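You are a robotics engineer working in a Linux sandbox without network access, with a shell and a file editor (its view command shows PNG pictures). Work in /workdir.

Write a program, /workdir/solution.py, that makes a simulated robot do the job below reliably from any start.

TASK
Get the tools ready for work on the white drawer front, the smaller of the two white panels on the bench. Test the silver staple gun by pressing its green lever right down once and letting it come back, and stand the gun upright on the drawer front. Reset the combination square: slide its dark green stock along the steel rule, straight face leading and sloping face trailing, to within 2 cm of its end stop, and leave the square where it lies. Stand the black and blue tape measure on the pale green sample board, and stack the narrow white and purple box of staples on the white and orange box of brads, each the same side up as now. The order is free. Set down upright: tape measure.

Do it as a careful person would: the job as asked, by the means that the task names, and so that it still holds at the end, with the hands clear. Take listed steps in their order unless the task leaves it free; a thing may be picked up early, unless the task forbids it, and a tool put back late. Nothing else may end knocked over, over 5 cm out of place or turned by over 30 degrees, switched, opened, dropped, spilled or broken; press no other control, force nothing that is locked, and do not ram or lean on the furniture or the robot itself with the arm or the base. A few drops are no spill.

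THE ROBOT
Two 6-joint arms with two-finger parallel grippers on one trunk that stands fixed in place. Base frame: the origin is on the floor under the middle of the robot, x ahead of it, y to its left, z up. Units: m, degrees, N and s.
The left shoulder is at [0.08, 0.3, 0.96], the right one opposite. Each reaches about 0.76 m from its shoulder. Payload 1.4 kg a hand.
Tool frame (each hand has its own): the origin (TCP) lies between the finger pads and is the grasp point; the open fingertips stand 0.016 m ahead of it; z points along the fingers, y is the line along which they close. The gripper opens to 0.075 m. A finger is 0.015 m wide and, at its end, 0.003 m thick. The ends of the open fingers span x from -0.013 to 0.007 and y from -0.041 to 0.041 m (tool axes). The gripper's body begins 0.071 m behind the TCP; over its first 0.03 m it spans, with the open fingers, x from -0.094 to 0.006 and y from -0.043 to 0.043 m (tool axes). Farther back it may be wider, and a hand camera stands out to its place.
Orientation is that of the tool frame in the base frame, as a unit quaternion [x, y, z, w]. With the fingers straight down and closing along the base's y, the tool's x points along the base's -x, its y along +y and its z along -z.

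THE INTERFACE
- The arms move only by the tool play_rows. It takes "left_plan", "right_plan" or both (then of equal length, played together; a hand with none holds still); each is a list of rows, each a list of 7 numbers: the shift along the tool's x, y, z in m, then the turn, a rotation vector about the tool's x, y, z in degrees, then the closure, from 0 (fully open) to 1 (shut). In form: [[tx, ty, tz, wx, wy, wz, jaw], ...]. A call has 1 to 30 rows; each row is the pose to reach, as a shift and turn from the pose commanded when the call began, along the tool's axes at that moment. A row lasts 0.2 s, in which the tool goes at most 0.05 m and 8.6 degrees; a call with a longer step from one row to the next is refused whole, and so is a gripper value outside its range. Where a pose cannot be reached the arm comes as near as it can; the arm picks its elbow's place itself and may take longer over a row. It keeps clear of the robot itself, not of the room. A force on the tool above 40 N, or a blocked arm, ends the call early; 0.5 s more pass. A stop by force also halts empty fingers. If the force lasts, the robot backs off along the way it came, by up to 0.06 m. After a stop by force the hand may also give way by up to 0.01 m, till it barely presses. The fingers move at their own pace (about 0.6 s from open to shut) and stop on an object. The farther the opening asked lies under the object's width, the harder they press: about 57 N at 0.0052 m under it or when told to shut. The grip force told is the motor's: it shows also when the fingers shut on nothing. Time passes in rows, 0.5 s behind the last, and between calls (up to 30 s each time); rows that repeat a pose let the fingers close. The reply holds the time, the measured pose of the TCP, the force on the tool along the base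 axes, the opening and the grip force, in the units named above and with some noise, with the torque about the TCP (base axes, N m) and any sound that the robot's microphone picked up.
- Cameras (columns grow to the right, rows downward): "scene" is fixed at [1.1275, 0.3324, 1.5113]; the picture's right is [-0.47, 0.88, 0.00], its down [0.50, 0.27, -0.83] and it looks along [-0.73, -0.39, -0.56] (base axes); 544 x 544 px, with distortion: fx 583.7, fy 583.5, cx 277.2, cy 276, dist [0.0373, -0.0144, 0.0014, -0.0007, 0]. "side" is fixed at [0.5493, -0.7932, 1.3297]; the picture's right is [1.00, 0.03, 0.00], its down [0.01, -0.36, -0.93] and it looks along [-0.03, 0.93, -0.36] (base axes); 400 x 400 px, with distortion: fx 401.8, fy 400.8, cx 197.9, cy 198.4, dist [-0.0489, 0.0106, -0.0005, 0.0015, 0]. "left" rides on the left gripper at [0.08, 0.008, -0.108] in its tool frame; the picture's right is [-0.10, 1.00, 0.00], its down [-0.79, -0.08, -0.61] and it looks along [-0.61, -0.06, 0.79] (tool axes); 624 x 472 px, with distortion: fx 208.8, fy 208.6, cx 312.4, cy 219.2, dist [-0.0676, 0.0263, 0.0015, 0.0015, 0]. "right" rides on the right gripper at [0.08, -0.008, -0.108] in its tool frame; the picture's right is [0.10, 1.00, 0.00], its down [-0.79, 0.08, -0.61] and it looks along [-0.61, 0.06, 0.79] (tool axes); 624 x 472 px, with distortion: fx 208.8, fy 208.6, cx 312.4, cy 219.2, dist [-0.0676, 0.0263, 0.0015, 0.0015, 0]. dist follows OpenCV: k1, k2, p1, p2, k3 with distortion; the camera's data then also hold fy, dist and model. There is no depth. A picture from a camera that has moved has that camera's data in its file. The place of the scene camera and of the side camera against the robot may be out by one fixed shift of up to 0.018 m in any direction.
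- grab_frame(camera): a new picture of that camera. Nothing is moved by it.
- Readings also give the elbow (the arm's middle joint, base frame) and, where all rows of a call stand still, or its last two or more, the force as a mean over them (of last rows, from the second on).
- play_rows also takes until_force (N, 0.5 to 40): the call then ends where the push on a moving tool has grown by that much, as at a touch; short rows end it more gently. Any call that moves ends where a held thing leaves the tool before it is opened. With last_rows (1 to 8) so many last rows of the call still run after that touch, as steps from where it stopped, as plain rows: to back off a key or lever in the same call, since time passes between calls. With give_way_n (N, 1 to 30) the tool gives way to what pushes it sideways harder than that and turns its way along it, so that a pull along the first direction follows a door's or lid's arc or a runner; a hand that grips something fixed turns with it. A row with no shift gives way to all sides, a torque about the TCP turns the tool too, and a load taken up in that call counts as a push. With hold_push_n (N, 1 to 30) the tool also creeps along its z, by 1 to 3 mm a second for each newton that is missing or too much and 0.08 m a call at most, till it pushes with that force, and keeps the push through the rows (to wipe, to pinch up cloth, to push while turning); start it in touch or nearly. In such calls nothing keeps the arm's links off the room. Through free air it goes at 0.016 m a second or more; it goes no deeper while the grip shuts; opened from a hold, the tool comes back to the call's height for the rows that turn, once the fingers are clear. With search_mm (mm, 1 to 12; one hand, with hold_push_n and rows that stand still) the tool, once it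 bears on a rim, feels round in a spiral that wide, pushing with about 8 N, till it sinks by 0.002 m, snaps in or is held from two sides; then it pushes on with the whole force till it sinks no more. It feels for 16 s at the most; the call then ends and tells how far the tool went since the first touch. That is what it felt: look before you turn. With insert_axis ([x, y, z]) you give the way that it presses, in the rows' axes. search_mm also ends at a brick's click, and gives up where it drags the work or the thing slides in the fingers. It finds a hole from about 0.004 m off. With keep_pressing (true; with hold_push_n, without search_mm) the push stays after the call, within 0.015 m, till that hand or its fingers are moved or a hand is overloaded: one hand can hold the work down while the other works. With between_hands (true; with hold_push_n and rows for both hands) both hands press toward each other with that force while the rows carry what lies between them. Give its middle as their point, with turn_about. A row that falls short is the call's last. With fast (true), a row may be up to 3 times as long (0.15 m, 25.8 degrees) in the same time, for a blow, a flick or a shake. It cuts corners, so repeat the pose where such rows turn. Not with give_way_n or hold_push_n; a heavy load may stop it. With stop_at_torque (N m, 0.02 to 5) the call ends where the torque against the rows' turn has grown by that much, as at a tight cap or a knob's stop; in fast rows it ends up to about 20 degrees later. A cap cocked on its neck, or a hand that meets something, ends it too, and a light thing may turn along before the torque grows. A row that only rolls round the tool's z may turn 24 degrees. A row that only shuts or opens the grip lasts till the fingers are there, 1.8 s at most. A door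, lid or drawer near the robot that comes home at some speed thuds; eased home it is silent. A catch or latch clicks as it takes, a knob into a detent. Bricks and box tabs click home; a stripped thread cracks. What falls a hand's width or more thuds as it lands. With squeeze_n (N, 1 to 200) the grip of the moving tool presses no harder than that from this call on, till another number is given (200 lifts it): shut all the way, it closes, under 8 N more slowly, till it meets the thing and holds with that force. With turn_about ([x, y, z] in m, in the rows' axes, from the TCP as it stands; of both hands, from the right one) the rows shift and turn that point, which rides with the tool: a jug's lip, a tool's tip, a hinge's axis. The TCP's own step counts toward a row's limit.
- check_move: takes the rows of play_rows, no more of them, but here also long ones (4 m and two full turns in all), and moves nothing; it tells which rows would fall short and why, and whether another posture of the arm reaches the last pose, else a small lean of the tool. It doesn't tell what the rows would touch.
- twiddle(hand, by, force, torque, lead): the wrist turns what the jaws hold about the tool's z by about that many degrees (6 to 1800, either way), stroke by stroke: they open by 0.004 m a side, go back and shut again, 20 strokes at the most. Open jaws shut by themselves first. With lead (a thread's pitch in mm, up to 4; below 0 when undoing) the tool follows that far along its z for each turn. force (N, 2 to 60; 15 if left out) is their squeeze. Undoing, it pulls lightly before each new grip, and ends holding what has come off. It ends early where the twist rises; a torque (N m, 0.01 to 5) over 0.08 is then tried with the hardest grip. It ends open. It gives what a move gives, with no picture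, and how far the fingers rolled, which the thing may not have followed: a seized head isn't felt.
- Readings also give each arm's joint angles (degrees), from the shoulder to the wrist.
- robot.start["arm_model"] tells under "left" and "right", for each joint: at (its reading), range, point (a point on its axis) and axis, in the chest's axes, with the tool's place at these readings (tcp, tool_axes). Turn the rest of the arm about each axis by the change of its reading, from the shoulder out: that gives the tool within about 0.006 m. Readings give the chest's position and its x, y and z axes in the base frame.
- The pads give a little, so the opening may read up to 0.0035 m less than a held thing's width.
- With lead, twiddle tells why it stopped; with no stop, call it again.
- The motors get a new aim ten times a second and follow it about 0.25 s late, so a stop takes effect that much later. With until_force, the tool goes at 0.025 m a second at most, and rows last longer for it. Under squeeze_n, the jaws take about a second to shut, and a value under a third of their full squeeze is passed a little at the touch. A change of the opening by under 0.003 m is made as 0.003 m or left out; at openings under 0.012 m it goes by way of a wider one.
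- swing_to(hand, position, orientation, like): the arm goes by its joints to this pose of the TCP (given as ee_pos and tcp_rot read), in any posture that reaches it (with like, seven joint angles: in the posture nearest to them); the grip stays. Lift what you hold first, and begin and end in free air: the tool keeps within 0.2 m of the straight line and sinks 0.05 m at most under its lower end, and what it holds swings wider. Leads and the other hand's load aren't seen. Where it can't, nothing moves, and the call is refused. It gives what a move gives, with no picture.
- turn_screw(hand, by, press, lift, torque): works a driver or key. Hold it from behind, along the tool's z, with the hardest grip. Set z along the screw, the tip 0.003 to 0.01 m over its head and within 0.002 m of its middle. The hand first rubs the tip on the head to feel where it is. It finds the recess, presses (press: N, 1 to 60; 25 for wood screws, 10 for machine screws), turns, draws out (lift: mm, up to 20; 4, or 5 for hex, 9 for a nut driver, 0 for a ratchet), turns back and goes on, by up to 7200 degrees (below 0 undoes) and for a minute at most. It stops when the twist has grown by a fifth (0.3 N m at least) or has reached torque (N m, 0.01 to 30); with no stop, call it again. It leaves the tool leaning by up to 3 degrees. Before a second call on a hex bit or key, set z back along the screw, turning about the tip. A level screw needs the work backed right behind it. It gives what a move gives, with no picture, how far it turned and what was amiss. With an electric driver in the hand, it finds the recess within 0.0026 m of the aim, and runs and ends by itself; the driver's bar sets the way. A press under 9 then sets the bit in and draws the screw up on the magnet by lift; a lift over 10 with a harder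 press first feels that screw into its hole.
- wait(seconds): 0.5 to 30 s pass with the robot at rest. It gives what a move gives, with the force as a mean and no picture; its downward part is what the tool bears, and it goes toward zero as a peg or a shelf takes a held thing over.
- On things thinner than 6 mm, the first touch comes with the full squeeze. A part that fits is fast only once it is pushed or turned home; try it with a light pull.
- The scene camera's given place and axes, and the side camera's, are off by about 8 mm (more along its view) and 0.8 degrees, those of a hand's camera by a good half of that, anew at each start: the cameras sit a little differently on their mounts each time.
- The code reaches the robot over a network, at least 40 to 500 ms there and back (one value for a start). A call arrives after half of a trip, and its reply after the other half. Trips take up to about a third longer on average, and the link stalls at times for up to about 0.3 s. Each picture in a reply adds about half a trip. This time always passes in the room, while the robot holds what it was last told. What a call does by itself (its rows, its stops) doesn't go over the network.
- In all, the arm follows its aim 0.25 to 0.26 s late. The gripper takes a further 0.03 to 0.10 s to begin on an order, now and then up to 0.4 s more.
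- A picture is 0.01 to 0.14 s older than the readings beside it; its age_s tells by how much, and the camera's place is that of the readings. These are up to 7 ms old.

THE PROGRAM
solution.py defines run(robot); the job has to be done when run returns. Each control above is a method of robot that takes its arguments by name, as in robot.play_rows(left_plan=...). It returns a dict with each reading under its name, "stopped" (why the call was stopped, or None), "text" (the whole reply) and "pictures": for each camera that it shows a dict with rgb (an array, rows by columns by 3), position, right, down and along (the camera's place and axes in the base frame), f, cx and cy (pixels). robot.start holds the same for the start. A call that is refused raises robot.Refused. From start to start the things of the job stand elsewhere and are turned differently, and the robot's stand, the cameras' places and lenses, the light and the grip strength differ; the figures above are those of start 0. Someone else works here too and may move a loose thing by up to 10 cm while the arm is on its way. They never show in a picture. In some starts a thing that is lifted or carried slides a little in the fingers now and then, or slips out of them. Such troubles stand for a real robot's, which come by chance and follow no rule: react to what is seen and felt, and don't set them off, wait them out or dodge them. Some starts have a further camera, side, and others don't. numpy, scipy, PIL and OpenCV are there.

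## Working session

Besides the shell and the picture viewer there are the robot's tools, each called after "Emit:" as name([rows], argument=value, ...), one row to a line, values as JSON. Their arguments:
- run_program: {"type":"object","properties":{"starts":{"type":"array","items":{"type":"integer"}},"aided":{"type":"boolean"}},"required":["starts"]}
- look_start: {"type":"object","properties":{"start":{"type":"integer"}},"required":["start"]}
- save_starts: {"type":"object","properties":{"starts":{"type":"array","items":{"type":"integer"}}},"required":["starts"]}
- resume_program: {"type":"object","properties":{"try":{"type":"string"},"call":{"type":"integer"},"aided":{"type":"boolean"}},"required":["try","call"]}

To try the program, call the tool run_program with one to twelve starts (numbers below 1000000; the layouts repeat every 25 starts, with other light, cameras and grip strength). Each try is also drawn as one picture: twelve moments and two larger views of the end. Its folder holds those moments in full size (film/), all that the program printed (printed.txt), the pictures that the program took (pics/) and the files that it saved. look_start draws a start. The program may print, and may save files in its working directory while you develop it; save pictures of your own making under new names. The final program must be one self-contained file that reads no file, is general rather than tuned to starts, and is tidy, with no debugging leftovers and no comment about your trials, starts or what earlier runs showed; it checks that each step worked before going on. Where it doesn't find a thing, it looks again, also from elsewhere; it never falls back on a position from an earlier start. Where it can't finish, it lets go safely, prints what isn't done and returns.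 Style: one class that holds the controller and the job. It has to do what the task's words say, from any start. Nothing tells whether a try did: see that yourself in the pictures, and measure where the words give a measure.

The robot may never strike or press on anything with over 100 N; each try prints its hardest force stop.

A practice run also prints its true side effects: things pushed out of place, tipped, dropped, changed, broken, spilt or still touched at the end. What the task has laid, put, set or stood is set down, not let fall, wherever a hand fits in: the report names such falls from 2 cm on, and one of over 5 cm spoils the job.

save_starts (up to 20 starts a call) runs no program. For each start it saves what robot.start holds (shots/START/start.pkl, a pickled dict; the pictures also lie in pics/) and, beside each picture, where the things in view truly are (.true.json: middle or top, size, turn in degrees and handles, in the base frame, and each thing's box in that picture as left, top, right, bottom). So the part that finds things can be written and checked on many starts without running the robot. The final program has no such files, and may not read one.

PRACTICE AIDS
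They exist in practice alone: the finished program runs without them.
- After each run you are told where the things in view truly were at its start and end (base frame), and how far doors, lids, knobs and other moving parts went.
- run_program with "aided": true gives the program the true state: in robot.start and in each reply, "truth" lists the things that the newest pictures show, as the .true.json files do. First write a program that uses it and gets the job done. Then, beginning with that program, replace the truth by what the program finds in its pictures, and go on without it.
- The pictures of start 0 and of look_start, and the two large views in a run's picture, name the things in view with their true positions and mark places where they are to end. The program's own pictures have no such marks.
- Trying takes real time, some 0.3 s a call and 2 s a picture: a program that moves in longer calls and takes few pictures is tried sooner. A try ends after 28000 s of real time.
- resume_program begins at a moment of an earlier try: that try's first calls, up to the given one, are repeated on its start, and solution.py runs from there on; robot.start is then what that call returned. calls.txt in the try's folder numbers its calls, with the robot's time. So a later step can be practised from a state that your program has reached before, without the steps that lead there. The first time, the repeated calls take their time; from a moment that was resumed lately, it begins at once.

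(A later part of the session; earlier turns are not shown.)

```bash
cd /workdir; cat src/3_job.py src/4_tail.py src/dev.py
```

```text
    # ---------------------------------------------------------------- taking and setting down

    def home_in(self, hand, name, poses, opening):
        """Takes the open fingers through poses in a thing's frame and looks at the thing from each."""
        def look():
            if not self.inspect(hand, name) or np.linalg.norm((self.things[name] - planned)[:3, 3]) > 0.015:
                raise RuntimeError(f"the {name} isn't where it was")

        planned = self.things[name]
        self.opening[hand] = opening
        self.travel(hand, self.joints_for(hand, planned @ poses[0]))
        for pose in poses[1:]:
            look()
            self.glide(hand, self.things[name] @ pose, 0.05)
        self.settle(hand)
        look()
        pose = self.things[name] @ poses[-1]
        if np.linalg.norm((self.true_pose(hand) - pose)[:3, 3]) > 0.002:
            self.glide(hand, pose, 0.04)
            self.settle(hand)

    def shut_on(self, hand, name):
        opening = self.opening[hand]
        if abs(self.grip(hand, 0) - THICKNESS[name]) > 0.006:
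            self.grip(hand, opening)
            raise RuntimeError(f"the fingers didn't close on the {name}")

    def take(self, hand, name):
        opening = self.opening[hand]
        self.shut_on(hand, name)
        origin = self.things.pop(name)
        in_hand = np.linalg.inv(self.true_pose(hand)) @ origin
        if name != "gun":  # the pads draw a light thing to their middle and square it up
            across = in_hand[:3, 1]
            in_hand = turn(np.degrees(np.cross(across, np.sign(across[1]) * Y))) @ in_hand
            in_hand[1, 3] = 0
        self.held[hand] = name, in_hand, origin, opening

    def bearing(self, hand):
        """Force and torque with which the hand carries what it holds."""
        name, in_hand, *_ = self.held[hand]
        tool = self.true_pose(hand)
        middle = apply(tool @ in_hand, [GUN_BALANCE if name == "gun" else 0, 0, 0.03])
        force = WEIGHT[name] * Z
        return np.r_[force, np.cross(middle - tool[:3, 3], force)]

    def carry(self, hand, pose, speed=0.06, push=None):
        """Takes the held thing straight to a pose of its own."""
        self.glide(hand, pose @ np.linalg.inv(self.held[hand][1]), speed, push)
        self.check_hold(hand)

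    def check_hold(self, hand):
        name = self.held[hand][0]
        if self.reading[hand + "_width"] < THICKNESS[name] - 0.006:
            raise RuntimeError(f"the {name} slipped out of the fingers")

    def set_down(self, hand, place):
        """Lowers the held thing until the hand no longer follows, eases off and lets go."""
        self.carry(hand, shift(0.005 * Z) @ place, 0.03)
        for depth in np.arange(0.001, 0.05, 0.006):
            height = self.true_pose(hand)[2, 3]
            self.carry(hand, shift(-depth * Z) @ place, 0.02, np.zeros(6))
            if height - self.true_pose(hand)[2, 3] < 0.003:
                break
        self.carry(hand, shift((self.miss(hand)[2] - 0.002 - depth) * Z) @ place, 0.04)
        self.let_go(hand, place)

    def let_go(self, hand, place):
        name, _, _, opening = self.held.pop(hand)
        self.expect(name, place)
        self.grip(hand, opening)

    def withdraw(self, hand):
        """Draws the hand back from where it worked and parks it; what it holds goes back first."""
        if hand in self.held:
            name, in_hand, origin, _ = self.held[hand]
            here = self.true_pose(hand) @ in_hand
            if self.reading[hand + "_width"] < THICKNESS[name] - 0.006:
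                del self.held[hand]
                self.expect(name, shift([*here[:2, 3], BENCH]) @ turn(Z, heading(here)), UNKNOWN["thing"])
            else:
                height = max(here[2, 3], origin[2, 3] + 0.015)
                self.carry(hand, shift((height - here[2, 3]) * Z) @ here, 0.04, self.bearing(hand))
                self.carry(hand, shift((height - origin[2, 3]) * Z) @ origin)
                self.set_down(hand, origin)
        if np.abs(self.goal[hand] - PARKED).max() > 1:
            pose = self.forward(hand, self.goal[hand])
            if self.push[hand].any():
                self.glide(hand, pose, push=np.zeros(6))
            if pose[2, 3] < BENCH + 0.15:
                self.glide(hand, shift(0.004 * Z) @ pose @ shift(-0.06 * Z), 0.05)
            self.travel(hand, PARKED)

    # ---------------------------------------------------------------- moving a small thing

    def gap_of_load(self, name, poses):
        """Least distance of a carried thing from the others, for each of its poses."""
        x0, x1, y0, y1 = np.array(SOLIDS[name][0][:4]) / 1000
        points = [(x, y, 0) for x in np.linspace(x0, x1, 7) for y in (y0, y1)]
        return self.gap_to_things(apply(poses, points), 0, (name, "bench"))

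    def plan_transfer(self, name, places, costs):
        """Cheapest way to take a thing to one of the places: cost, hand, grasp, opening, place, lift."""
        start = self.things[name]
        options = []
        for hand, side, tilt, (height, opening, awkward) in product(
                SIDE, (1, -1), np.arange(-52.5, 53, 7.5), GRIPS[name]):
            pointing = apply(turn(Y, tilt), -Z)
            middle = height + FINGERTIP * (1 if name == "tape" else -pointing[2])
            grasp = tool_pose(middle * Z, pointing, side * Y) @ shift(0.002 * X)
            (pick,), (lean,) = self.reach(hand, start @ grasp, 2)
            if lean > 10 or self.room(pick) < 2:
                continue
            ends = self.inverse(hand, shift([[[0, 0, 0]], [[0, 0, 0.015]]]) @ places @ grasp)
            room = self.room(ends).min(0)
            cost = (costs + awkward + abs(tilt) / 45 + lean / 4 + np.maximum(10 - room, 0) / 5
                    + max(8 - self.room(pick), 0) / 10 + np.abs(ends[0, :, 4]) / 90
                    + np.abs(wrap(heading(places) - heading(start))) / 120
                    + np.abs(ends[0, :, 5] - pick[5]) / 240)
            cost[room < 1] = np.inf
            options += [(cost[i], hand, grasp, opening, places[i], np.array([pick, ends[0, i]]))
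                        for i in np.argsort(cost)[:3] if room[i] > 1]
        best = (np.inf,)
        for cost, hand, grasp, opening, place, ends in sorted(options, key=lambda option: option[0]):
            if cost > best[0]:
                break
            level = blend(start, shift((start[2, 3] - place[2, 3]) * Z) @ place, np.linspace(0, 1, 12))
            lifts = max(place[2, 3] - start[2, 3], 0) + np.array([0.015, 0.03, 0.045, 0.06, 0.085])
            lift = next((lift for lift in lifts if self.gap_of_load(name, shift(lift * Z) @ level).min() > 0.008),
                        lifts[-1])
            way, leans = self.reach(hand, shift(lift * Z) @ level @ grasp)
            if np.abs(np.diff(way, axis=0)).max() > 35 or self.room(way).min() < 0 or leans.max() > 20:
                continue
            gap = self.clearance(hand, np.vstack([ends, way]), opening,
                                 (name, "bench", "board", "brads", "rule")).min()
            ways_in = self.forward(hand, ends)[:, None] @ shift(np.outer([0, -0.015, -0.035], Z))
            low = self.clearance(hand, self.reach(hand, ways_in)[0], opening, (name,)).min()
            cost += (leans.max() / 20 + max(0.015 - gap, 0) / 0.004 + max(0.003 - low, 0) / 0.001
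                     + 60 * (lift - lifts[0]))
            if gap > 0.002 and cost < best[0]:
                best = cost, hand, grasp, opening, place, lift
        return best

    def relay_places(self, name, target):
        """Free places on the bench between a thing and where it has to go, with their costs."""
        start, row = self.things[name], max(self.things["board"][0, 3] - 0.1, target[0, 3] - 0.1)
        places = np.array([shift([row + x, y, BENCH]) @ turn(Z, angle)
                           for x in (0, 0.015) for angle in range(0, 360, 30)
                           for y in np.linspace(start[1, 3], target[1, 3], 12)])
        ends = np.linspace(-0.035, 0.035, 5)[:, None] * X + 0.01 * Z
        free = self.gap_to_things(apply(places, ends), 0.02, (name, "bench")) > 0.02
        costs = 20 * np.abs(places[:, 1, 3] - target[1, 3]) + np.abs(wrap(heading(places) - 90, 180)) / 45
        return places, np.where(free, costs, np.inf)

    def move_thing(self, name, support, spots, costs):
        """Puts a thing on one of the spots of its support, or first on the bench if that is too far."""
        places = self.things[support] @ spots
        plan = self.plan_transfer(name, places, costs)
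        if plan[0] > 4.5:
            relay = self.plan_transfer(name, *self.relay_places(name, places[0]))
            if relay[0] < plan[0] + 3:
                self.transfer(name, "board", *relay[1:])
                plan = self.plan_transfer(name, self.things[support] @ spots, costs)
        if plan[0] == np.inf:
            raise RuntimeError(f"there is no way to move the {name}")
        self.transfer(name, support, *plan[1:])

    def transfer(self, name, landmark, hand, grasp, opening, place, lift):
        """Carries a thing to a place on or beside a landmark, with a look at both at every stage."""
        spot = np.linalg.inv(self.things[landmark]) @ place
        self.home_in(hand, name, grasp @ shift(np.outer([-0.065, -0.035, 0], Z)), opening)
        start = self.things[name]
        self.take(hand, name)
        self.carry(hand, shift(0.004 * Z) @ start, push=self.bearing(hand))
        raised = shift(lift * Z) @ start
        for part in np.linspace(0, 1, 2 + int(np.linalg.norm((place - start)[:2, 3]) / 0.045)):
            self.carry(hand, blend(raised, shift((raised - place)[2, 3] * Z) @ place, part))
            self.inspect(hand, landmark)
            place = self.things[landmark] @ spot
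        if landmark in self.lost:
            raise RuntimeError(f"the {landmark} isn't where it was")
        self.carry(hand, shift(0.012 * Z) @ place, 0.04)
        self.settle(hand)
        self.set_down(hand, place)
        self.withdraw(hand)

    # ---------------------------------------------------------------- the steps of the job

    def test_gun(self):
        """Pinches the end of the lever, so the gun can't tip, and presses until it fires."""
        hand, arm = "right", 0.120
        end = np.array([LEVER_PIVOT + arm, 0, LEVER_HEIGHT])
        for lean in range(40):
            pointing = apply(turn(X, lean), -Z)
            grasp = tool_pose(end - 0.009 * pointing / -pointing[2], pointing, Y)
            if self.room(self.inverse(hand, shift(0.006 * Z) @ self.things["gun"] @ grasp)) > 1:
                break
        self.home_in(hand, "gun", grasp @ shift(np.outer([-0.05, -0.025, 0], Z)), 0.06)
        self.shut_on(hand, "lever")
        start, thuds = self.true_pose(hand), self.thuds
        self.goal[hand] = self.read_joints(hand)
        inward, axis = -self.things["gun"][:3, 0], self.things["gun"][:3, 1]

        def pressed(drop):
            angle = min(drop / 0.052, 1) * LEVER_TRAVEL
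            return displace(start, np.r_[arm * (1 - np.cos(np.radians(angle))) * inward - drop * Z,
                                         1.1 * angle * axis])

        last, drop = 4, 0
        try:
            for force in (8, 12, 16, 19, 21.5, 23, 24, 25, 26, 27, 28, 29):
                home = self.thuds > thuds and drop > 0.035
                deeper = min(drop + 0.002 * (force - last) * (not home), 0.06)
                push = np.r_[force * (0.3 * min(deeper / 0.052, 1) * inward - Z), 0.65 * min(force / 12, 1) * axis]
                aims = self.aims_along(hand, self.line(hand, pressed(deeper)), 0.04, push)
                joints = self.read_joints(hand)
                self.send(hand, np.clip(aims + aims[-1:], joints - STRAIN, joints + STRAIN))
                last, drop = force, start[2, 3] - self.true_pose(hand)[2, 3]
                if home:
                    break
            self.glide(hand, [pressed(drop / 2), start], 0.04, np.zeros(6))
        finally:
            self.gun_tested = drop > (0.035 if self.thuds > thuds else 0.044)
            self.expect("gun", self.things["gun"])
            self.grip(hand, 0.06)
        self.withdraw(hand)

    def stand_gun(self):
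        """Takes the gun by its lever with a level hand and stands it in the drawer front's panel."""
        hand, opening = "right", 0.036
        options = []
        for along, slant in product((-0.005, 0.002, 0.009, 0.016), range(-5, 21, 5)):
            pointing = apply(turn(Z, slant), Y)
            grasp = tool_pose([GUN_BALANCE + along, 0, LEVER_HEIGHT] + 0.018 * pointing, pointing, Z)
            way = self.inverse(hand, self.things["gun"] @ grasp @ shift(np.outer([0, -0.02, -0.04, -0.06], Z)))
            gap = self.clearance(hand, way, opening).min()
            aside = self.clearance(hand, way, opening, ("gun",)).min()
            cost = 1000 * (max(0.010 - gap, 0) + max(0.018 - aside, 0) / 2) + abs(slant - 5) / 5 + 200 * abs(along)
            options.append((cost, grasp))
        grasp = min(options, key=lambda option: option[0])[1]
        way_in = [shift(up * Z) @ grasp @ turn(X, dip) @ shift(-back * Z)
                  for up, dip, back in ((0.006, 10, 0.075), (0.003, 5, 0.05), (0, 0, 0))]
        self.home_in(hand, "gun", way_in, opening)
        if "front" in self.lost:
            raise RuntimeError("the drawer front isn't where it was")
        start, front = self.things["gun"], self.things["front"]
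        places = front @ turn(Z, 180 * (front[1, 0] > 0)) @ shift(
            [[along, -0.004, TOPS["front"]] for along in (0.05, 0.075, 0.025, 0)])
        place = max(places, key=lambda place: min(0.012, self.clearance(
            hand, self.inverse(hand, blend(shift(0.03 * Z) @ start, place, np.linspace(0.5, 1, 6)) @ grasp),
            opening, ("gun", "front")).min()))
        lift = shift((BENCH + 0.033 - start[2, 3]) * Z)
        self.take(hand, "gun")
        tool, load = np.linalg.inv(self.held[hand][1]), self.bearing(hand)
        aims = []
        for pose, push, count in ((shift(0.002 * Z) @ start, load, 4), (lift @ start, load, 3),
                                  (shift(0.021 * Z) @ place, load, 12), (shift(0.001 * Z) @ place, load, 5),
                                  (shift(-0.002 * Z) @ place, np.zeros(6), 5)):
            aims += self.aims_along(hand, self.line(hand, pose @ tool), 0, push, count)
        self.send(hand, aims + aims[-1:])
        self.check_hold(hand)
        self.let_go(hand, place)
        self.glide(hand, place @ tool @ turn(X, 7), 0.04)  # lifts the wrist over what stands behind it
        self.withdraw(hand)

    def stand_tape(self):
        spots = np.array([shift([x, y, TOPS["board"]]) @ turn(Z, angle) for x in (0, -0.04, 0.04)
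                          for y in (0, -0.015, 0.015) for angle in range(0, 360, 15)])
        self.move_thing("tape", "board", spots, 10 * np.hypot(spots[:, 0, 3], 2 * spots[:, 1, 3]))

    def stack_boxes(self):
        spots = shift(TOPS["brads"] * Z) @ turn(Z, np.arange(0, 360, 15))
        self.move_thing("staples", "brads", spots, np.abs(wrap(heading(spots), 180)) / 45)

    def slide_left(self):
        """How far the stock is from its end stop."""
        return END_STOP + (np.linalg.inv(self.things["rule"]) @ self.things["stock"])[0, 3]

    def touch_down(self, hand, name, point, slant, opening, force):
        """Presses a fingertip of an outward leaning hand on a point of a thing."""
        for lean in range(10, 60):
            pose = (tool_pose(point, [slant, np.tan(np.radians(lean)), -1], -X)
                    @ shift([-0.005, opening / 2, -FINGERTIP]))
            if self.room(self.inverse(hand, shift(0.02 * Z) @ self.things[name] @ pose)) > 5:
                break
        self.home_in(hand, name, shift(np.outer([0.045, 0.012], Z)) @ pose, opening)
        self.glide(hand, self.things[name] @ pose, 0.03, np.r_[-force * Z, 0, 0, 0])

    def reset_square(self):
        """Pins the rule with the right hand and draws the stock along with a finger of the left."""
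        self.touch_down("right", "rule", [0.13, 0, 0.003], -0.45, 0, 11)
        self.touch_down("left", "stock", [0.038, -0.006, 0.003], -0.2, WIDEST, 3)
        stock, way, slid = self.things["stock"], self.slide_left() - 0.006, 0
        start, along, gap = self.forward("left", self.goal["left"]), -stock[:3, 0], 0.013
        try:
            for part, force in ((0, 4), (0.3, 5), (0.7, 5), (1, 5), (1, 6), (1, 7), (1, 8)):
                self.glide("left", shift((gap + part * way) * along) @ start, 0.03,
                           np.r_[force * along - 3 * Z, 0, 0, 0])
                if self.miss("left")[2] > 0.005:
                    raise RuntimeError("the finger rode up over the stock")
                slid = part * way + self.miss("left") @ along
                if slid > way - 0.003:
                    break
            self.glide("left", shift((slid + 0.008) * along) @ start, push=np.zeros(6))
        finally:
            self.expect("stock", shift(slid * along) @ stock)
        self.withdraw("left")
        self.withdraw("right")

    # ---------------------------------------------------------------- the job

    def rests_on(self, name, support, within):
        """Whether a thing was seen upright on a support, no farther than this from its middle."""
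        if {name, support} & self.lost:
            return False
        offset = (np.linalg.inv(self.things[support]) @ self.things[name])[:3, 3] - TOPS[support] * Z
        return (abs(offset) < [*within, 0.006]).all()

    def work_left(self):
        """The steps that aren't done: their words, the things they need, and their methods."""
        steps = [("test the staple gun", {"gun"}, self.test_gun, self.gun_tested),
                 ("stand the gun on the drawer front", {"gun", "front"}, self.stand_gun,
                  self.rests_on("gun", "front", (0.09, 0.02))),
                 ("stand the tape on the sample board", {"tape", "board"}, self.stand_tape,
                  self.rests_on("tape", "board", (0.065, 0.03))),
                 ("stack the staples on the brads", {"staples", "brads"}, self.stack_boxes,
                  self.rests_on("staples", "brads", (0.015, 0.012))),
                 ("reset the square", {"rule", "stock"}, self.reset_square,
                  not {"rule", "stock"} & self.lost and self.slide_left() < 0.015)]
        return [step[:3] for step in steps if not step[3]]

    def look_around(self):
        """Surveys the bench, again from other places as long as something is missing."""
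        for swing in (0, 14, -18):
            self.survey(swing)
            if not self.lost:
                break

    def work(self):
        for hand in SIDE:
            self.glide(hand, shift([-0.02, 0, 0.12]) @ self.read_pose(hand), 0.15)
            self.drive(hand, PARKED, 0.15)
        tried = []
        while True:
            self.look_around()
            steps = [(words, step) for words, needs, step in self.work_left()
                     if not needs & self.lost and tried.count(words) < 4]
            if not steps:
                return
            words, step = steps[0]
            tried.append(words)
            try:
                step()
            except (RuntimeError, self.robot.Refused) as trouble:
                print(f"Trying to {words}: {trouble}.")
                for hand in SIDE:
                    self.withdraw(hand)

    def run(self):
        try:
            self.work()
        except (RuntimeError, self.robot.Refused) as trouble:
            print(f"Giving up: {trouble}.")
        left = [words for words, *_ in self.work_left()]
        print("Not done: " + "; ".join(left) + "." if left else "The tools are ready.")


def run(robot):
    BenchJob(robot).run()


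import pickle, traceback, time
np.set_printoptions(precision=1, suppress=True, linewidth=220)
NAMES = {"staple gun": "gun", "painted sample board": "board", "drawer front": "front", "combination square": "rule",
         "tape measure": "tape", "staple box": "staples", "brad box": "brads"}
KNOWN = ("clock", "left", "right", "chest", "stops so far")
class Dev(BenchJob):
    notes, log, T, stage = [], [], {}, "start"
    def say(self, text):
        self.notes.append(f"{self.reading['clock']:6.1f} {text}")
    def absorb(self, truth):
        for t in truth or []:
            old = self.T.get(t["name"])
            if old and "lamp" not in t["name"] and t["name"] not in ("staple gun lever", "square stock") and NAMES.get(t["name"]) not in [h[0] for h in self.held.values()]:
                d = np.array(t["centre"]) - old["centre"]
                if np.abs(d).max() > 0.006 or abs(t.get("tilt", 0) - old.get("tilt", 0)) > 8:
                    self.say(f"JUMP {t['name']} {d * 1000} yaw {t.get('yaw', 0) - old.get('yaw', 0)} tilt {t.get('tilt')} R {np.round(self.reading['right_ee_pos'], 3).tolist()} L {np.round(self.reading['left_ee_pos'], 3).tolist()}")
            self.T[t["name"]] = t
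    def truth_of(self, name):
        t = self.T.get({v: k for k, v in NAMES.items()}.get(name, "square stock"))
        if not t: return ""
        extra = self.T.get("staple gun lever", {}).get("now") if name == "gun" else self.T.get("combination square", {}).get("centre") if name == "stock" else ""
        return f"{t['centre']} {t.get('yaw', t.get('now'))} t{t.get('tilt', '')} {extra}"
    def send(self, hand, aims):
        try:
            super().send(hand, aims)
        finally:
            self.absorb(self.reading.get("truth"))
            odd = [l for l in self.reading["text"].splitlines() if not l.startswith(KNOWN)]
            if odd: self.say(f"TEXT {odd}")
            if self.stage == "test_gun" and self.push[hand][2] < -20: self.state("press", hand)
    def drive(self, hand, path, speed, push=None):
        try:
            super().drive(hand, path, speed, push)
        finally:
            if push is not None or hand in self.held or np.any(self.push[hand]): self.state("move", hand)
    def state(self, what, hand):
        name = self.held[hand][0] if hand in self.held else {"test_gun": "gun", "stand_gun": "gun", "stand_tape": "tape", "stack_boxes": "staples"}.get(self.stage, "stock")
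        q = self.read_joints(hand); e = (self.true_pose(hand) - self.forward(hand, self.goal[hand]))[:3, 3] * 1000
        self.say(f"  {what} {hand[0]} z {1000 * (self.true_pose(hand)[2, 3] - BENCH):.1f} F {self.push[hand][:3]} err {e} defl {q - self.aim[hand]} Fz {self.reading[hand + '_wrist_force'][2]} w {self.reading[hand + '_width']} {self.truth_of(name)}")
    def grip(self, hand, opening):
        width = super().grip(hand, opening); self.state("grip", hand); return width
    def picture(self, hand):
        robot = self.robot
        class Spy:
            def grab_frame(_, camera):
                r = robot.grab_frame(camera=camera); self.absorb(r.get("truth")); return r
        self.robot = Spy()
        try: view = super().picture(hand)
        finally: self.robot = robot
        pic = {k: v for k, v in view.items() if k not in ("image", "arms", "joints", "hand")}
        self.log.append(dict(tag=self.stage, cam=hand, pic=dict(pic, rgb=cv2.imencode(".png", view["rgb"])[1]), truth=dict(self.T), held=dict(self.held),
                             read={k: v for k, v in self.reading.items() if k not in ("pictures", "truth", "arm_model")},
                             state=pickle.dumps({k: getattr(self, k) for k in ("stand", "offset", "mount", "given_mount", "things", "lost", "spread")})))
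        self.views = getattr(self, "views", [])[-5:] + [view]
        return view
    def marks(self, views):
        return " ".join(f"{k[:3]} {v:.2f}" for k, v in ((k, self.agreement(views, k, p)) for k, p in self.things.items()) if v is not None) + f" {self.lost or ''}"
    def inspect(self, hand, name):
        rel = lambda: np.linalg.inv(self.things[name]) @ self.true_pose(hand)
        a = rel()
        try: return super().inspect(hand, name)
        finally:
            b = rel(); self.log[-1]["tag"] += ":" + name
            self.say(f"  look#{len(self.log) - 1} {name} step {(b - a)[:3, 3] * 1000} {rotation_vector(b @ np.linalg.inv(a))} at {b[:3, 3] * 1000} | {self.marks(self.views[-1:])}")
    def follow_load(self, view):
        before = self.held[view["hand"]][1]; super().follow_load(view)
        if self.held[view["hand"]][1] is not before: self.say(f"SLID {(self.held[view['hand']][1] - before)[:3, 3] * 1000}")
    def halt(self, reason):
        self.say(f"HALT {reason}"); super().halt(reason)
    def survey(self, *a):
        self.stage = "survey"; t = time.process_time(); super().survey(*a)
        errors = " ".join(f"{n[:3]} {(self.things[n][:2, 3] - self.T[k]['centre'][:2]) * 1000}" for k, n in NAMES.items() if k in self.T and n in self.things)
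        self.say(f"survey#{len(self.log) - 6} {a} {time.process_time() - t:.0f}s {self.marks(self.views)} {errors}" + (f" slide {self.slide_left():.4f}" if "rule" in self.things and "stock" in self.things else ""))
    def search(self, views, name, enough):
        found = super().search(views, name, enough)
        if len(self.log) > 6: self.say(f"  search {name} {enough:.2f} {found}")
        return found
    def transfer(self, name, support, hand, grasp, opening, place, lift):
        self.say(f"transfer {name} {support} {hand} tilt {np.degrees(np.arcsin(grasp[0, 2])):.0f} open {opening} h {grasp[2, 3]:.3f} turn {wrap(heading(place) - heading(self.things[name])):.0f} lift {lift:.3f}")
        super().transfer(name, support, hand, grasp, opening, place, lift)
def staged(name):
    def step(self):
        self.stage = name; self.say(name)
        try: getattr(BenchJob, name)(self)
        except Exception as e:
            self.say(f"FAILED {e}"); raise
    setattr(Dev, name, step)
for name in ("test_gun", "stand_gun", "stand_tape", "stack_boxes", "reset_square"): staged(name)
def run(robot):
    resumed = robot.start["clock"] > 1
    if resumed:
        start = dict(robot.start, pictures={c: robot.grab_frame(camera=c)["pictures"][c] for c in SIDE})
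        class Wrap:
            def __getattr__(self, key, robot=robot): return start if key == "start" else getattr(robot, key)
        robot = Wrap()
    job = Dev(robot); job.gun_tested = resumed
    if resumed:
        try: job.halt("resumed")
        except RuntimeError: pass
    try:
        job.absorb(robot.start.get("truth")); job.run()
    finally:
        open("notes.txt", "w").write("\n".join(job.notes) + "\n")
        pickle.dump(job.log, open("log.pkl", "wb"))
```

```bash
cd /workdir; for s in 53 57 67; do echo == $s; awk '/reset_square/{f=1} f' runs/023_start$s/notes.txt | cut -c1-210; done
```

```text
== 53
 271.4 reset_square
 276.7   look#54 rule step [0.  2.6 0.5] [ 0.1 -0.2  0.2] at [136.1   2.7  64.5] | fro 0.99 sto 0.78 boa 1.00 rul 0.86 tap 0.74 
 284.9   look#55 rule step [-0.8 -0.2 -0.8] [-0.1 -0.   0.2] at [136.1  -1.3  26.7] | fro 0.99 sto 0.78 boa 1.00 rul 0.85 tap 0.77 
 288.5   move r z 15.9 F [ -0.  -0. -11.] err [-5.9 -6.  -2.7] defl [ 0.  -3.7 -2.5 -1.4  2.5  0.8] Fz 9.1 w 0.0 [0.609, 0.041, 0.888] 0.08 t [0.57, 0.03, 0.881]
 292.6   look#56 stock step [-0.7 -2.2 -1.5] [-0.   0.2 -0.3] at [  2.9 -15.6  67.7] | fro 0.97 sto 0.72 rul 0.95 
 300.9   look#57 stock step [ 0.6 -0.6 -0. ] [-0.  -0.  -0.1] at [  4.7 -14.8  41.8] | fro 1.00 sto 0.80 rul 0.91 
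 310.6   move l z 24.8 F [-0. -0. -3.] err [-2.5  1.   1.2] defl [ 0.   0.  -1.3  0.3  0.4  0. ] Fz -0.4 w 0.075 [0.609, 0.041, 0.888] 0.08 t [0.57, 0.03, 0.881]
 312.8   move l z 24.2 F [ 0.  4. -3.] err [-0.2  0.7  0.7] defl [-1.5 -0.2 -1.1 -3.5 -2.7 -1.4] Fz 0.2 w 0.075 [0.609, 0.041, 0.888] 0.0798 t [0.57, 0.03, 0.881]
 315.1   move l z 24.8 F [ 0.  5. -3.] err [1.2 3.  1.3] defl [-1.7 -0.2 -1.3 -4.  -3.2 -1.6] Fz 3.3 w 0.075 [0.609, 0.065, 0.888] 0.0556 t [0.57, 0.03, 0.881]
 317.7   move l z 32.2 F [ 0.  5. -3.] err [6.  3.9 8.7] defl [-1.5 -0.6 -1.8 -4.3 -3.  -1.6] Fz 3.2 w 0.075 [0.609, 0.096, 0.888] 0.0251 t [0.57, 0.03, 0.881]
 317.7 FAILED the finger rode up over the stock
 319.3   move l z 32.1 F [0. 0. 0.] err [3.8 0.1 8.6] defl [ 0.   0.5 -0.5  0.1 -0.1 -0.3] Fz 0.3 w 0.075 [0.609, 0.096, 0.888] 0.025 t [0.57, 0.03, 0.881]
 327.4   move r z 21.9 F [0. 0. 0.] err [ 2.1 -1.   3.4] defl [ 0.   0.6 -1.   0.5  0.   0. ] Fz 1.6 w 0.0 [0.609, 0.096, 0.888] 0.025 t [0.57, 0.03, 0.881]
 350.3   search stock 0.50 True
 350.3 survey#58 (0,) 2s fro 0.99 sto 0.81 bra 1.00 boa 0.98 rul 0.88 gun 0.97 tap 0.85 sta 0.91  gun [1.3 5.5] boa [2.  3.8] fro [-2.3  5.8] rul [-0.1  4.6] tap [2.9 4.4] sta [1.9 3.4] bra [1.5 3.3] slide 0.02
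 350.3 reset_square
 356.2   look#64 rule step [ 0.6  1.6 -0.4] [ 0.1 -0.3  0. ] at [137.8   1.5  62.9] | fro 1.00 sto 0.81 boa 1.00 rul 0.88 tap 0.72 
 358.6   look#65 rule step [-0.  -0.2 -0.9] [-0.1  0.   0.1] at [136.7  -0.3  28.3] | fro 0.99 sto 0.82 boa 1.00 rul 0.87 tap 0.78 
 362.1   move r z 15.8 F [ -0.  -0. -11.] err [-6.3 -4.4 -2.7] defl [-0.2 -4.  -1.8 -2.   2.5  0.8] Fz 11.0 w 0.0 [0.609, 0.096, 0.888] 0.025 t [0.57, 0.03, 0.881]
 365.8   look#66 stock step [-0.7 -1.5 -0.8] [-0.1  0.1 -0.4] at [  4.7 -11.1  69.6] | fro 0.98 sto 0.74 rul 1.00 gun 0.99 
 371.0   look#67 stock step [ 1.4 -1.6 -1.4] [-0.2  0.1 -0.2] at [  4.3 -13.4  36.3] | fro 0.95 sto 0.76 rul 0.96 gun 0.99 
 373.0   move l z 24.5 F [-0. -0. -3.] err [-2.   1.  -0.3] defl [-0.  -0.4 -1.4  0.3  0.2  0.2] Fz 6.0 w 0.0748 [0.609, 0.096, 0.888] 0.0249 t [0.57, 0.031, 0.881]
 374.9   move l z 23.8 F [-0.  4. -3.] err [-1.6 -0.2 -1. ] defl [-1.5 -0.9 -0.6 -3.3 -2.9 -1.4] Fz 0.1 w 0.075 [0.609, 0.097, 0.888] 0.0248 t [0.57, 0.031, 0.881]
 376.3   move l z 23.7 F [-0.  5. -3.] err [-0.8 -4.2 -1.1] defl [-2.2 -0.4 -1.6 -3.6 -3.9 -1.7] Fz 3.0 w 0.075 [0.609, 0.097, 0.888] 0.0245 t [0.57, 0.031, 0.881]
 377.9   move l z 23.2 F [-0.  5. -3.] err [-0.3 -9.3 -1.6] defl [-2.4 -0.2 -1.8 -3.9 -4.8 -1.9] Fz 3.8 w 0.075 [0.609, 0.099, 0.888] 0.0225 t [0.57, 0.031, 0.881]
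 379.2   move l z 24.7 F [-0.  5. -3.] err [ 1.3  2.3 -0.1] defl [-1.2 -0.5 -1.6 -3.3 -4.8 -1.3] Fz 4.5 w 0.075 [0.609, 0.118, 0.888] 0.0041 t [0.57, 0.031, 0.881]
 380.8   move l z 24.6 F [0. 0. 0.] err [ 1.  -2.2 -0.2] defl [ 0.2 -0.5  0.1 -0.4 -0.8  0. ] Fz 2.6 w 0.075 [0.609, 0.118, 0.888] 0.0039 t [0.57, 0.031, 0.881]
 388.7   move r z 19.0 F [0. 0. 0.] err [-2.8 -1.   0.5] defl [-0.2  0.1  0.4  0.4  0.  -0.1] Fz -0.1 w 0.0 [0.609, 0.118, 0.888] 0.0039 t [0.57, 0.031, 0.881]
 411.5 survey#68 (0,) 2s fro 0.99 sto 0.82 bra 1.00 boa 0.97 rul 0.86 gun 0.96 tap 0.86 sta 0.91  gun [1.6 5.3] boa [2.  3.7] fro [-2.1  5.3] rul [0.4 4.1] tap [3.1 4.3] sta [1.7 3.5] bra [1.4 3.5] slide 0.0043
== 57
 270.4 reset_square
 277.1   look#54 rule step [ 0.9  1.8 -1.6] [ 0.1 -0.1  0.1] at [137.5   1.7  61.1] | fro 1.00 sto 0.93 boa 1.00 rul 0.86 tap 0.65 
 285.4   look#55 rule step [-2.  -1.6  0.2] [-0.2 -0.1  0.2] at [134.2  -1.9  30.1] | fro 0.98 sto 0.81 boa 1.00 rul 0.85 tap 0.66 
 289.0   move r z 16.9 F [ -0.  -0. -11.] err [-7.5 -4.8 -1.6] defl [-0.1 -3.4 -3.  -2.   3.   0.9] Fz 12.4 w 0.0 [0.609, 0.091, 0.888] 0.08 t [0.57, 0.08, 0.881]
 292.8   look#56 stock step [ 0.5  0.8 -0.8] [-0.1 -0.1 -0.2] at [ 4.2 -9.8 70.2] | fro 0.97 sto 0.81 rul 0.98 
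 297.9   look#57 stock step [ 0.6 -0.4 -0.7] [-0.  -0.1 -0.3] at [  3.6 -12.4  35.4] | fro 0.97 sto 0.80 rul 0.97 
 299.7   move l z 25.2 F [-0. -0. -3.] err [-2.6  0.5  0.7] defl [-0.  -0.2 -2.   0.7  0.2 -0. ] Fz 1.7 w 0.0749 [0.609, 0.091, 0.888] 0.08 t [0.57, 0.08, 0.881]
 301.7   move l z 24.6 F [-0.  4. -3.] err [ 0.1 -0.   0. ] defl [-1.5  0.1 -2.7 -2.2 -2.6 -1.4] Fz 4.5 w 0.0749 [0.609, 0.091, 0.888] 0.0796 t [0.57, 0.08, 0.881]
 304.1   move l z 33.3 F [-0.  5. -3.] err [5.2 7.1 8.8] defl [-1.2 -1.  -2.3 -3.4 -2.7 -1.4] Fz 6.1 w 0.0749 [0.609, 0.105, 0.888] 0.0657 t [0.57, 0.08, 0.881]
 304.1 FAILED the finger rode up over the stock
 305.7   move l z 34.3 F [0. 0. 0.] err [4.8 2.7 9.7] defl [ 0.2 -0.  -1.   0.1  0.7 -0.1] Fz 1.0 w 0.0749 [0.609, 0.105, 0.888] 0.0657 t [0.57, 0.08, 0.881]
 313.6   move r z 22.9 F [0. 0. 0.] err [-1.1 -1.3  4.4] defl [-0.   0.2  0.2  0.3  0.2 -0. ] Fz -2.4 w 0.0 [0.609, 0.105, 0.888] 0.0657 t [0.57, 0.08, 0.881]
 336.7 survey#58 (0,) 2s fro 0.98 sto 0.86 bra 0.75 boa 1.00 rul 0.87 gun 0.98 tap 0.89 sta 0.94  gun [ 3.9 -5.2] boa [ 2.6 -4.5] fro [ 1.2 -5. ] rul [ 3.6 -3.5] tap [ 2.4 -4.8] sta [ 1.9 -4.5] bra [ 1.8 -4.8] 
 336.7 reset_square
 342.4   look#64 rule step [-0.   1.7 -2. ] [ 0.2 -0.1  0.1] at [137.7   1.1  57.2] | fro 1.00 sto 0.86 boa 1.00 rul 0.87 tap 0.72 
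 350.8   look#65 rule step [-0.4  0.   0.2] [ 0.  -0.   0.1] at [133.2  -1.1  31.6] | fro 0.97 sto 0.79 boa 1.00 rul 0.87 tap 0.63 
 354.4   move r z 16.2 F [ -0.  -0. -11.] err [-8.3 -4.5 -2.3] defl [ 0.1 -4.2 -2.  -2.6  2.5  0.8] Fz 9.3 w 0.0 [0.609, 0.105, 0.888] 0.0657 t [0.57, 0.08, 0.881]
 358.1   look#66 stock step [ 0.4  1.3 -0.8] [ 0.  -0.1 -0.2] at [ 5.4 -8.9 71.4] | fro 0.97 sto 0.81 rul 1.00 
 363.3   look#67 stock step [ 1.1 -0.9 -0.5] [ 0.  -0.  -0.1] at [  4.1 -12.5  38.1] | fro 0.93 sto 0.79 rul 0.98 
 365.3   move l z 25.4 F [-0. -0. -3.] err [-1.7  1.   0.5] defl [-0.  -0.  -2.2  0.8  0.4  0.1] Fz 4.6 w 0.0749 [0.609, 0.105, 0.888] 0.0657 t [0.57, 0.08, 0.881]
 367.3   move l z 25.0 F [-0.  4. -3.] err [-0.6 -0.8  0.1] defl [-1.5 -0.1 -2.3 -2.2 -3.  -1.2] Fz 1.9 w 0.0749 [0.609, 0.106, 0.888] 0.0656 t [0.57, 0.08, 0.881]
 369.4   move l z 27.9 F [-0.  5. -3.] err [ 3.2 -1.   3. ] defl [-1.6 -0.6 -2.  -3.7 -4.2 -1.4] Fz 3.3 w 0.0749 [0.609, 0.123, 0.888] 0.0484 t [0.57, 0.081, 0.881]
 371.6   move l z 29.1 F [-0.  5. -3.] err [4.7 0.7 4.3] defl [-1.6 -0.3 -2.5 -3.3 -3.5 -1.6] Fz 4.4 w 0.0749 [0.608, 0.15, 0.888] 0.0221 t [0.57, 0.081, 0.881]
 373.4   move l z 28.7 F [-0.  5. -3.] err [5.  2.2 3.8] defl [-1.6 -0.3 -2.4 -3.2 -3.4 -1.4] Fz 4.4 w 0.0749 [0.608, 0.169, 0.888] 0.0028 t [0.569, 0.081, 0.881]
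 375.0   move l z 28.4 F [0. 0. 0.] err [ 2.7 -1.6  3.5] defl [ 0.1 -0.2 -0.5 -0.1 -0.  -0.1] Fz -0.3 w 0.0749 [0.608, 0.169, 0.888] 0.0027 t [0.569, 0.081, 0.881]
 382.8   move r z 21.1 F [0. 0. 0.] err [-0.9 -1.5  2.6] defl [-0.1  0.7 -1.2  1.3  0.2 -0.2] Fz -0.2 w 0.0 [0.608, 0.169, 0.888] 0.0027 t [0.569, 0.081, 0.881]
 405.9 survey#68 (0,) 2s fro 0.98 sto 0.88 bra 0.71 boa 1.00 rul 0.86 gun 0.98 tap 0.87 sta 0.93  gun [ 3.9 -5.2] boa [ 3.  -4.9] fro [ 1.3 -5.2] rul [ 4.3 -4.5] tap [ 2.8 -5.2] sta [ 2.3 -5.1] bra [ 2.  -4.8] 
== 67
 318.1 reset_square
 323.4   look#62 rule step [-0.1  1.4 -0.6] [-0.1 -0.2  0.3] at [137.1   2.3  60.8] | fro 1.00 sto 0.84 boa 1.00 rul 0.85 tap 0.59 
 325.9   look#63 rule step [-0.  -0.  -0.8] [-0.1 -0.  -0. ] at [135.5   1.3  28.9] | fro 1.00 sto 0.76 boa 0.98 rul 0.86 tap 0.73 
 329.5   move r z 15.7 F [ -0.  -0. -11.] err [-3.9 -3.5 -2.5] defl [ 0.  -3.8 -1.6 -1.3  3.   1.1] Fz 11.8 w 0.0 [0.559, 0.091, 0.888] 0.08 t [0.52, 0.08, 0.881]
 333.1   look#64 stock step [-0.6 -0.4 -1.8] [-0.   0.1  0.3] at [ 3.8 -7.7 67.9] | fro 0.98 sto 0.80 rul 1.00 
 341.6   look#65 stock step [1.3 0.4 0.1] [ 0.  -0.  -0.1] at [ 5.  -7.1 36.8] | fro 0.97 sto 0.71 rul 1.00 
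 348.0   move l z 24.9 F [-0. -0. -3.] err [-0.8 -0.1 -1. ] defl [ 0.  -0.4 -0.8  0.1  0.4  0.2] Fz 4.1 w 0.0749 [0.559, 0.091, 0.888] 0.0801 t [0.52, 0.08, 0.881]
 350.1   move l z 26.1 F [ 0.  4. -3.] err [-0.5  0.2  0.1] defl [-1.4 -1.2  0.  -3.6 -2.6 -1.2] Fz 3.7 w 0.075 [0.559, 0.091, 0.888] 0.08 t [0.52, 0.08, 0.881]
 352.5   move l z 33.1 F [ 0.  5. -3.] err [3.  6.4 7.1] defl [-1.  -1.2 -1.6 -2.9 -3.2 -1.1] Fz 5.3 w 0.075 [0.559, 0.104, 0.888] 0.0668 t [0.52, 0.08, 0.881]
 352.5 FAILED the finger rode up over the stock
 354.1   move l z 33.7 F [0. 0. 0.] err [2.  2.5 7.7] defl [ 0.3 -0.7  0.3 -0.4  0.2 -0.1] Fz -0.9 w 0.075 [0.559, 0.104, 0.888] 0.0668 t [0.52, 0.08, 0.881]
 362.3   move r z 18.9 F [0. 0. 0.] err [-1.2 -0.2  0.7] defl [-0.   0.2  0.1  0.2 -0.2  0.1] Fz 0.3 w 0.0 [0.559, 0.104, 0.888] 0.0668 t [0.52, 0.08, 0.881]
 385.8 survey#66 (0,) 2s fro 1.00 sto 0.85 bra 0.68 boa 1.00 rul 0.87 gun 0.98 tap 0.81 sta 0.86  gun [-0.8 -5.2] boa [-1.6 -3.6] fro [-3.7 -3.4] rul [-1.9 -2.9] tap [-1.6 -4.6] sta [-1.6 -3.9] bra [-2.  -4.4] 
 385.8 reset_square
 391.4   look#72 rule step [-0.1  0.6 -0.1] [-0.1 -0.2  0.2] at [137.6   3.   63.6] | fro 1.00 sto 0.80 boa 1.00 rul 0.87 tap 0.69 
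 397.6   look#73 rule step [-1.  -0.8 -1.1] [-0.1 -0.1  0.2] at [135.3   1.9  28.6] | fro 1.00 sto 0.76 boa 0.96 rul 0.87 tap 0.78 
 401.2   move r z 16.2 F [ -0.  -0. -11.] err [-4.3 -4.4 -2. ] defl [ 0.1 -3.8 -1.5 -1.1  3.3  0.7] Fz 11.4 w 0.0 [0.559, 0.104, 0.888] 0.0668 t [0.52, 0.08, 0.881]
 404.8   look#74 stock step [-0.6  0.3 -0.5] [0. 0. 0.] at [ 5.3 -5.9 71.5] | fro 1.00 sto 0.76 rul 0.99 
 410.1   look#75 stock step [ 0.8 -0.6 -0.9] [-0.1 -0.  -0.2] at [ 3.7 -8.3 36.3] | fro 0.95 sto 0.70 rul 1.00 
 412.1   move l z 24.7 F [-0. -0. -3.] err [-1.1  1.8 -1.4] defl [ 0.1 -0.3 -0.8  0.3  0.1  0.3] Fz 4.7 w 0.075 [0.559, 0.104, 0.888] 0.0668 t [0.52, 0.08, 0.881]
 414.1   move l z 24.5 F [ 0.  4. -3.] err [-1.7  0.3 -1.6] defl [-1.4 -0.6 -0.7 -2.6 -2.8 -1.2] Fz 1.9 w 0.075 [0.559, 0.104, 0.888] 0.0668 t [0.52, 0.081, 0.881]
 416.1   move l z 28.4 F [ 0.  5. -3.] err [ 0.3 -0.5  2.3] defl [-1.5 -0.9 -1.1 -3.3 -4.3 -1.2] Fz 2.3 w 0.075 [0.559, 0.121, 0.888] 0.0502 t [0.52, 0.081, 0.881]
 418.4   move l z 28.9 F [ 0.  5. -3.] err [ 1.1 -0.5  2.8] defl [-1.7 -0.9 -1.1 -3.1 -3.7 -1.7] Fz 4.9 w 0.075 [0.559, 0.146, 0.888] 0.0256 t [0.52, 0.081, 0.881]
 420.2   move l z 28.9 F [ 0.  5. -3.] err [0.1 0.  2.9] defl [-1.7 -0.9 -1.2 -2.6 -3.6 -1.7] Fz 3.9 w 0.075 [0.559, 0.165, 0.888] 0.0063 t [0.52, 0.081, 0.881]
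 421.8   move l z 26.4 F [0. 0. 0.] err [-0.5  0.8  0.3] defl [ 0.3 -0.8  0.6 -0.2 -0.4  0. ] Fz -2.6 w 0.075 [0.559, 0.165, 0.888] 0.0063 t [0.52, 0.081, 0.881]
 429.4   move r z 19.4 F [0. 0. 0.] err [-1.  -1.2  1.2] defl [ 0.   0.5 -0.4  0.7  0.1 -0.1] Fz -0.2 w 0.0 [0.559, 0.165, 0.888] 0.0062 t [0.52, 0.081, 0.881]
 453.1 survey#76 (0,) 2s fro 1.00 sto 0.84 bra 0.73 boa 0.99 rul 0.87 gun 0.98 tap 0.80 sta 0.86  gun [-0.8 -5.6] boa [-1.6 -3.9] fro [-3.6 -3.9] rul [-1.6 -3.7] tap [-1.6 -4.8] sta [-1.7 -4. ] bra [-2.  -4.3] 
```

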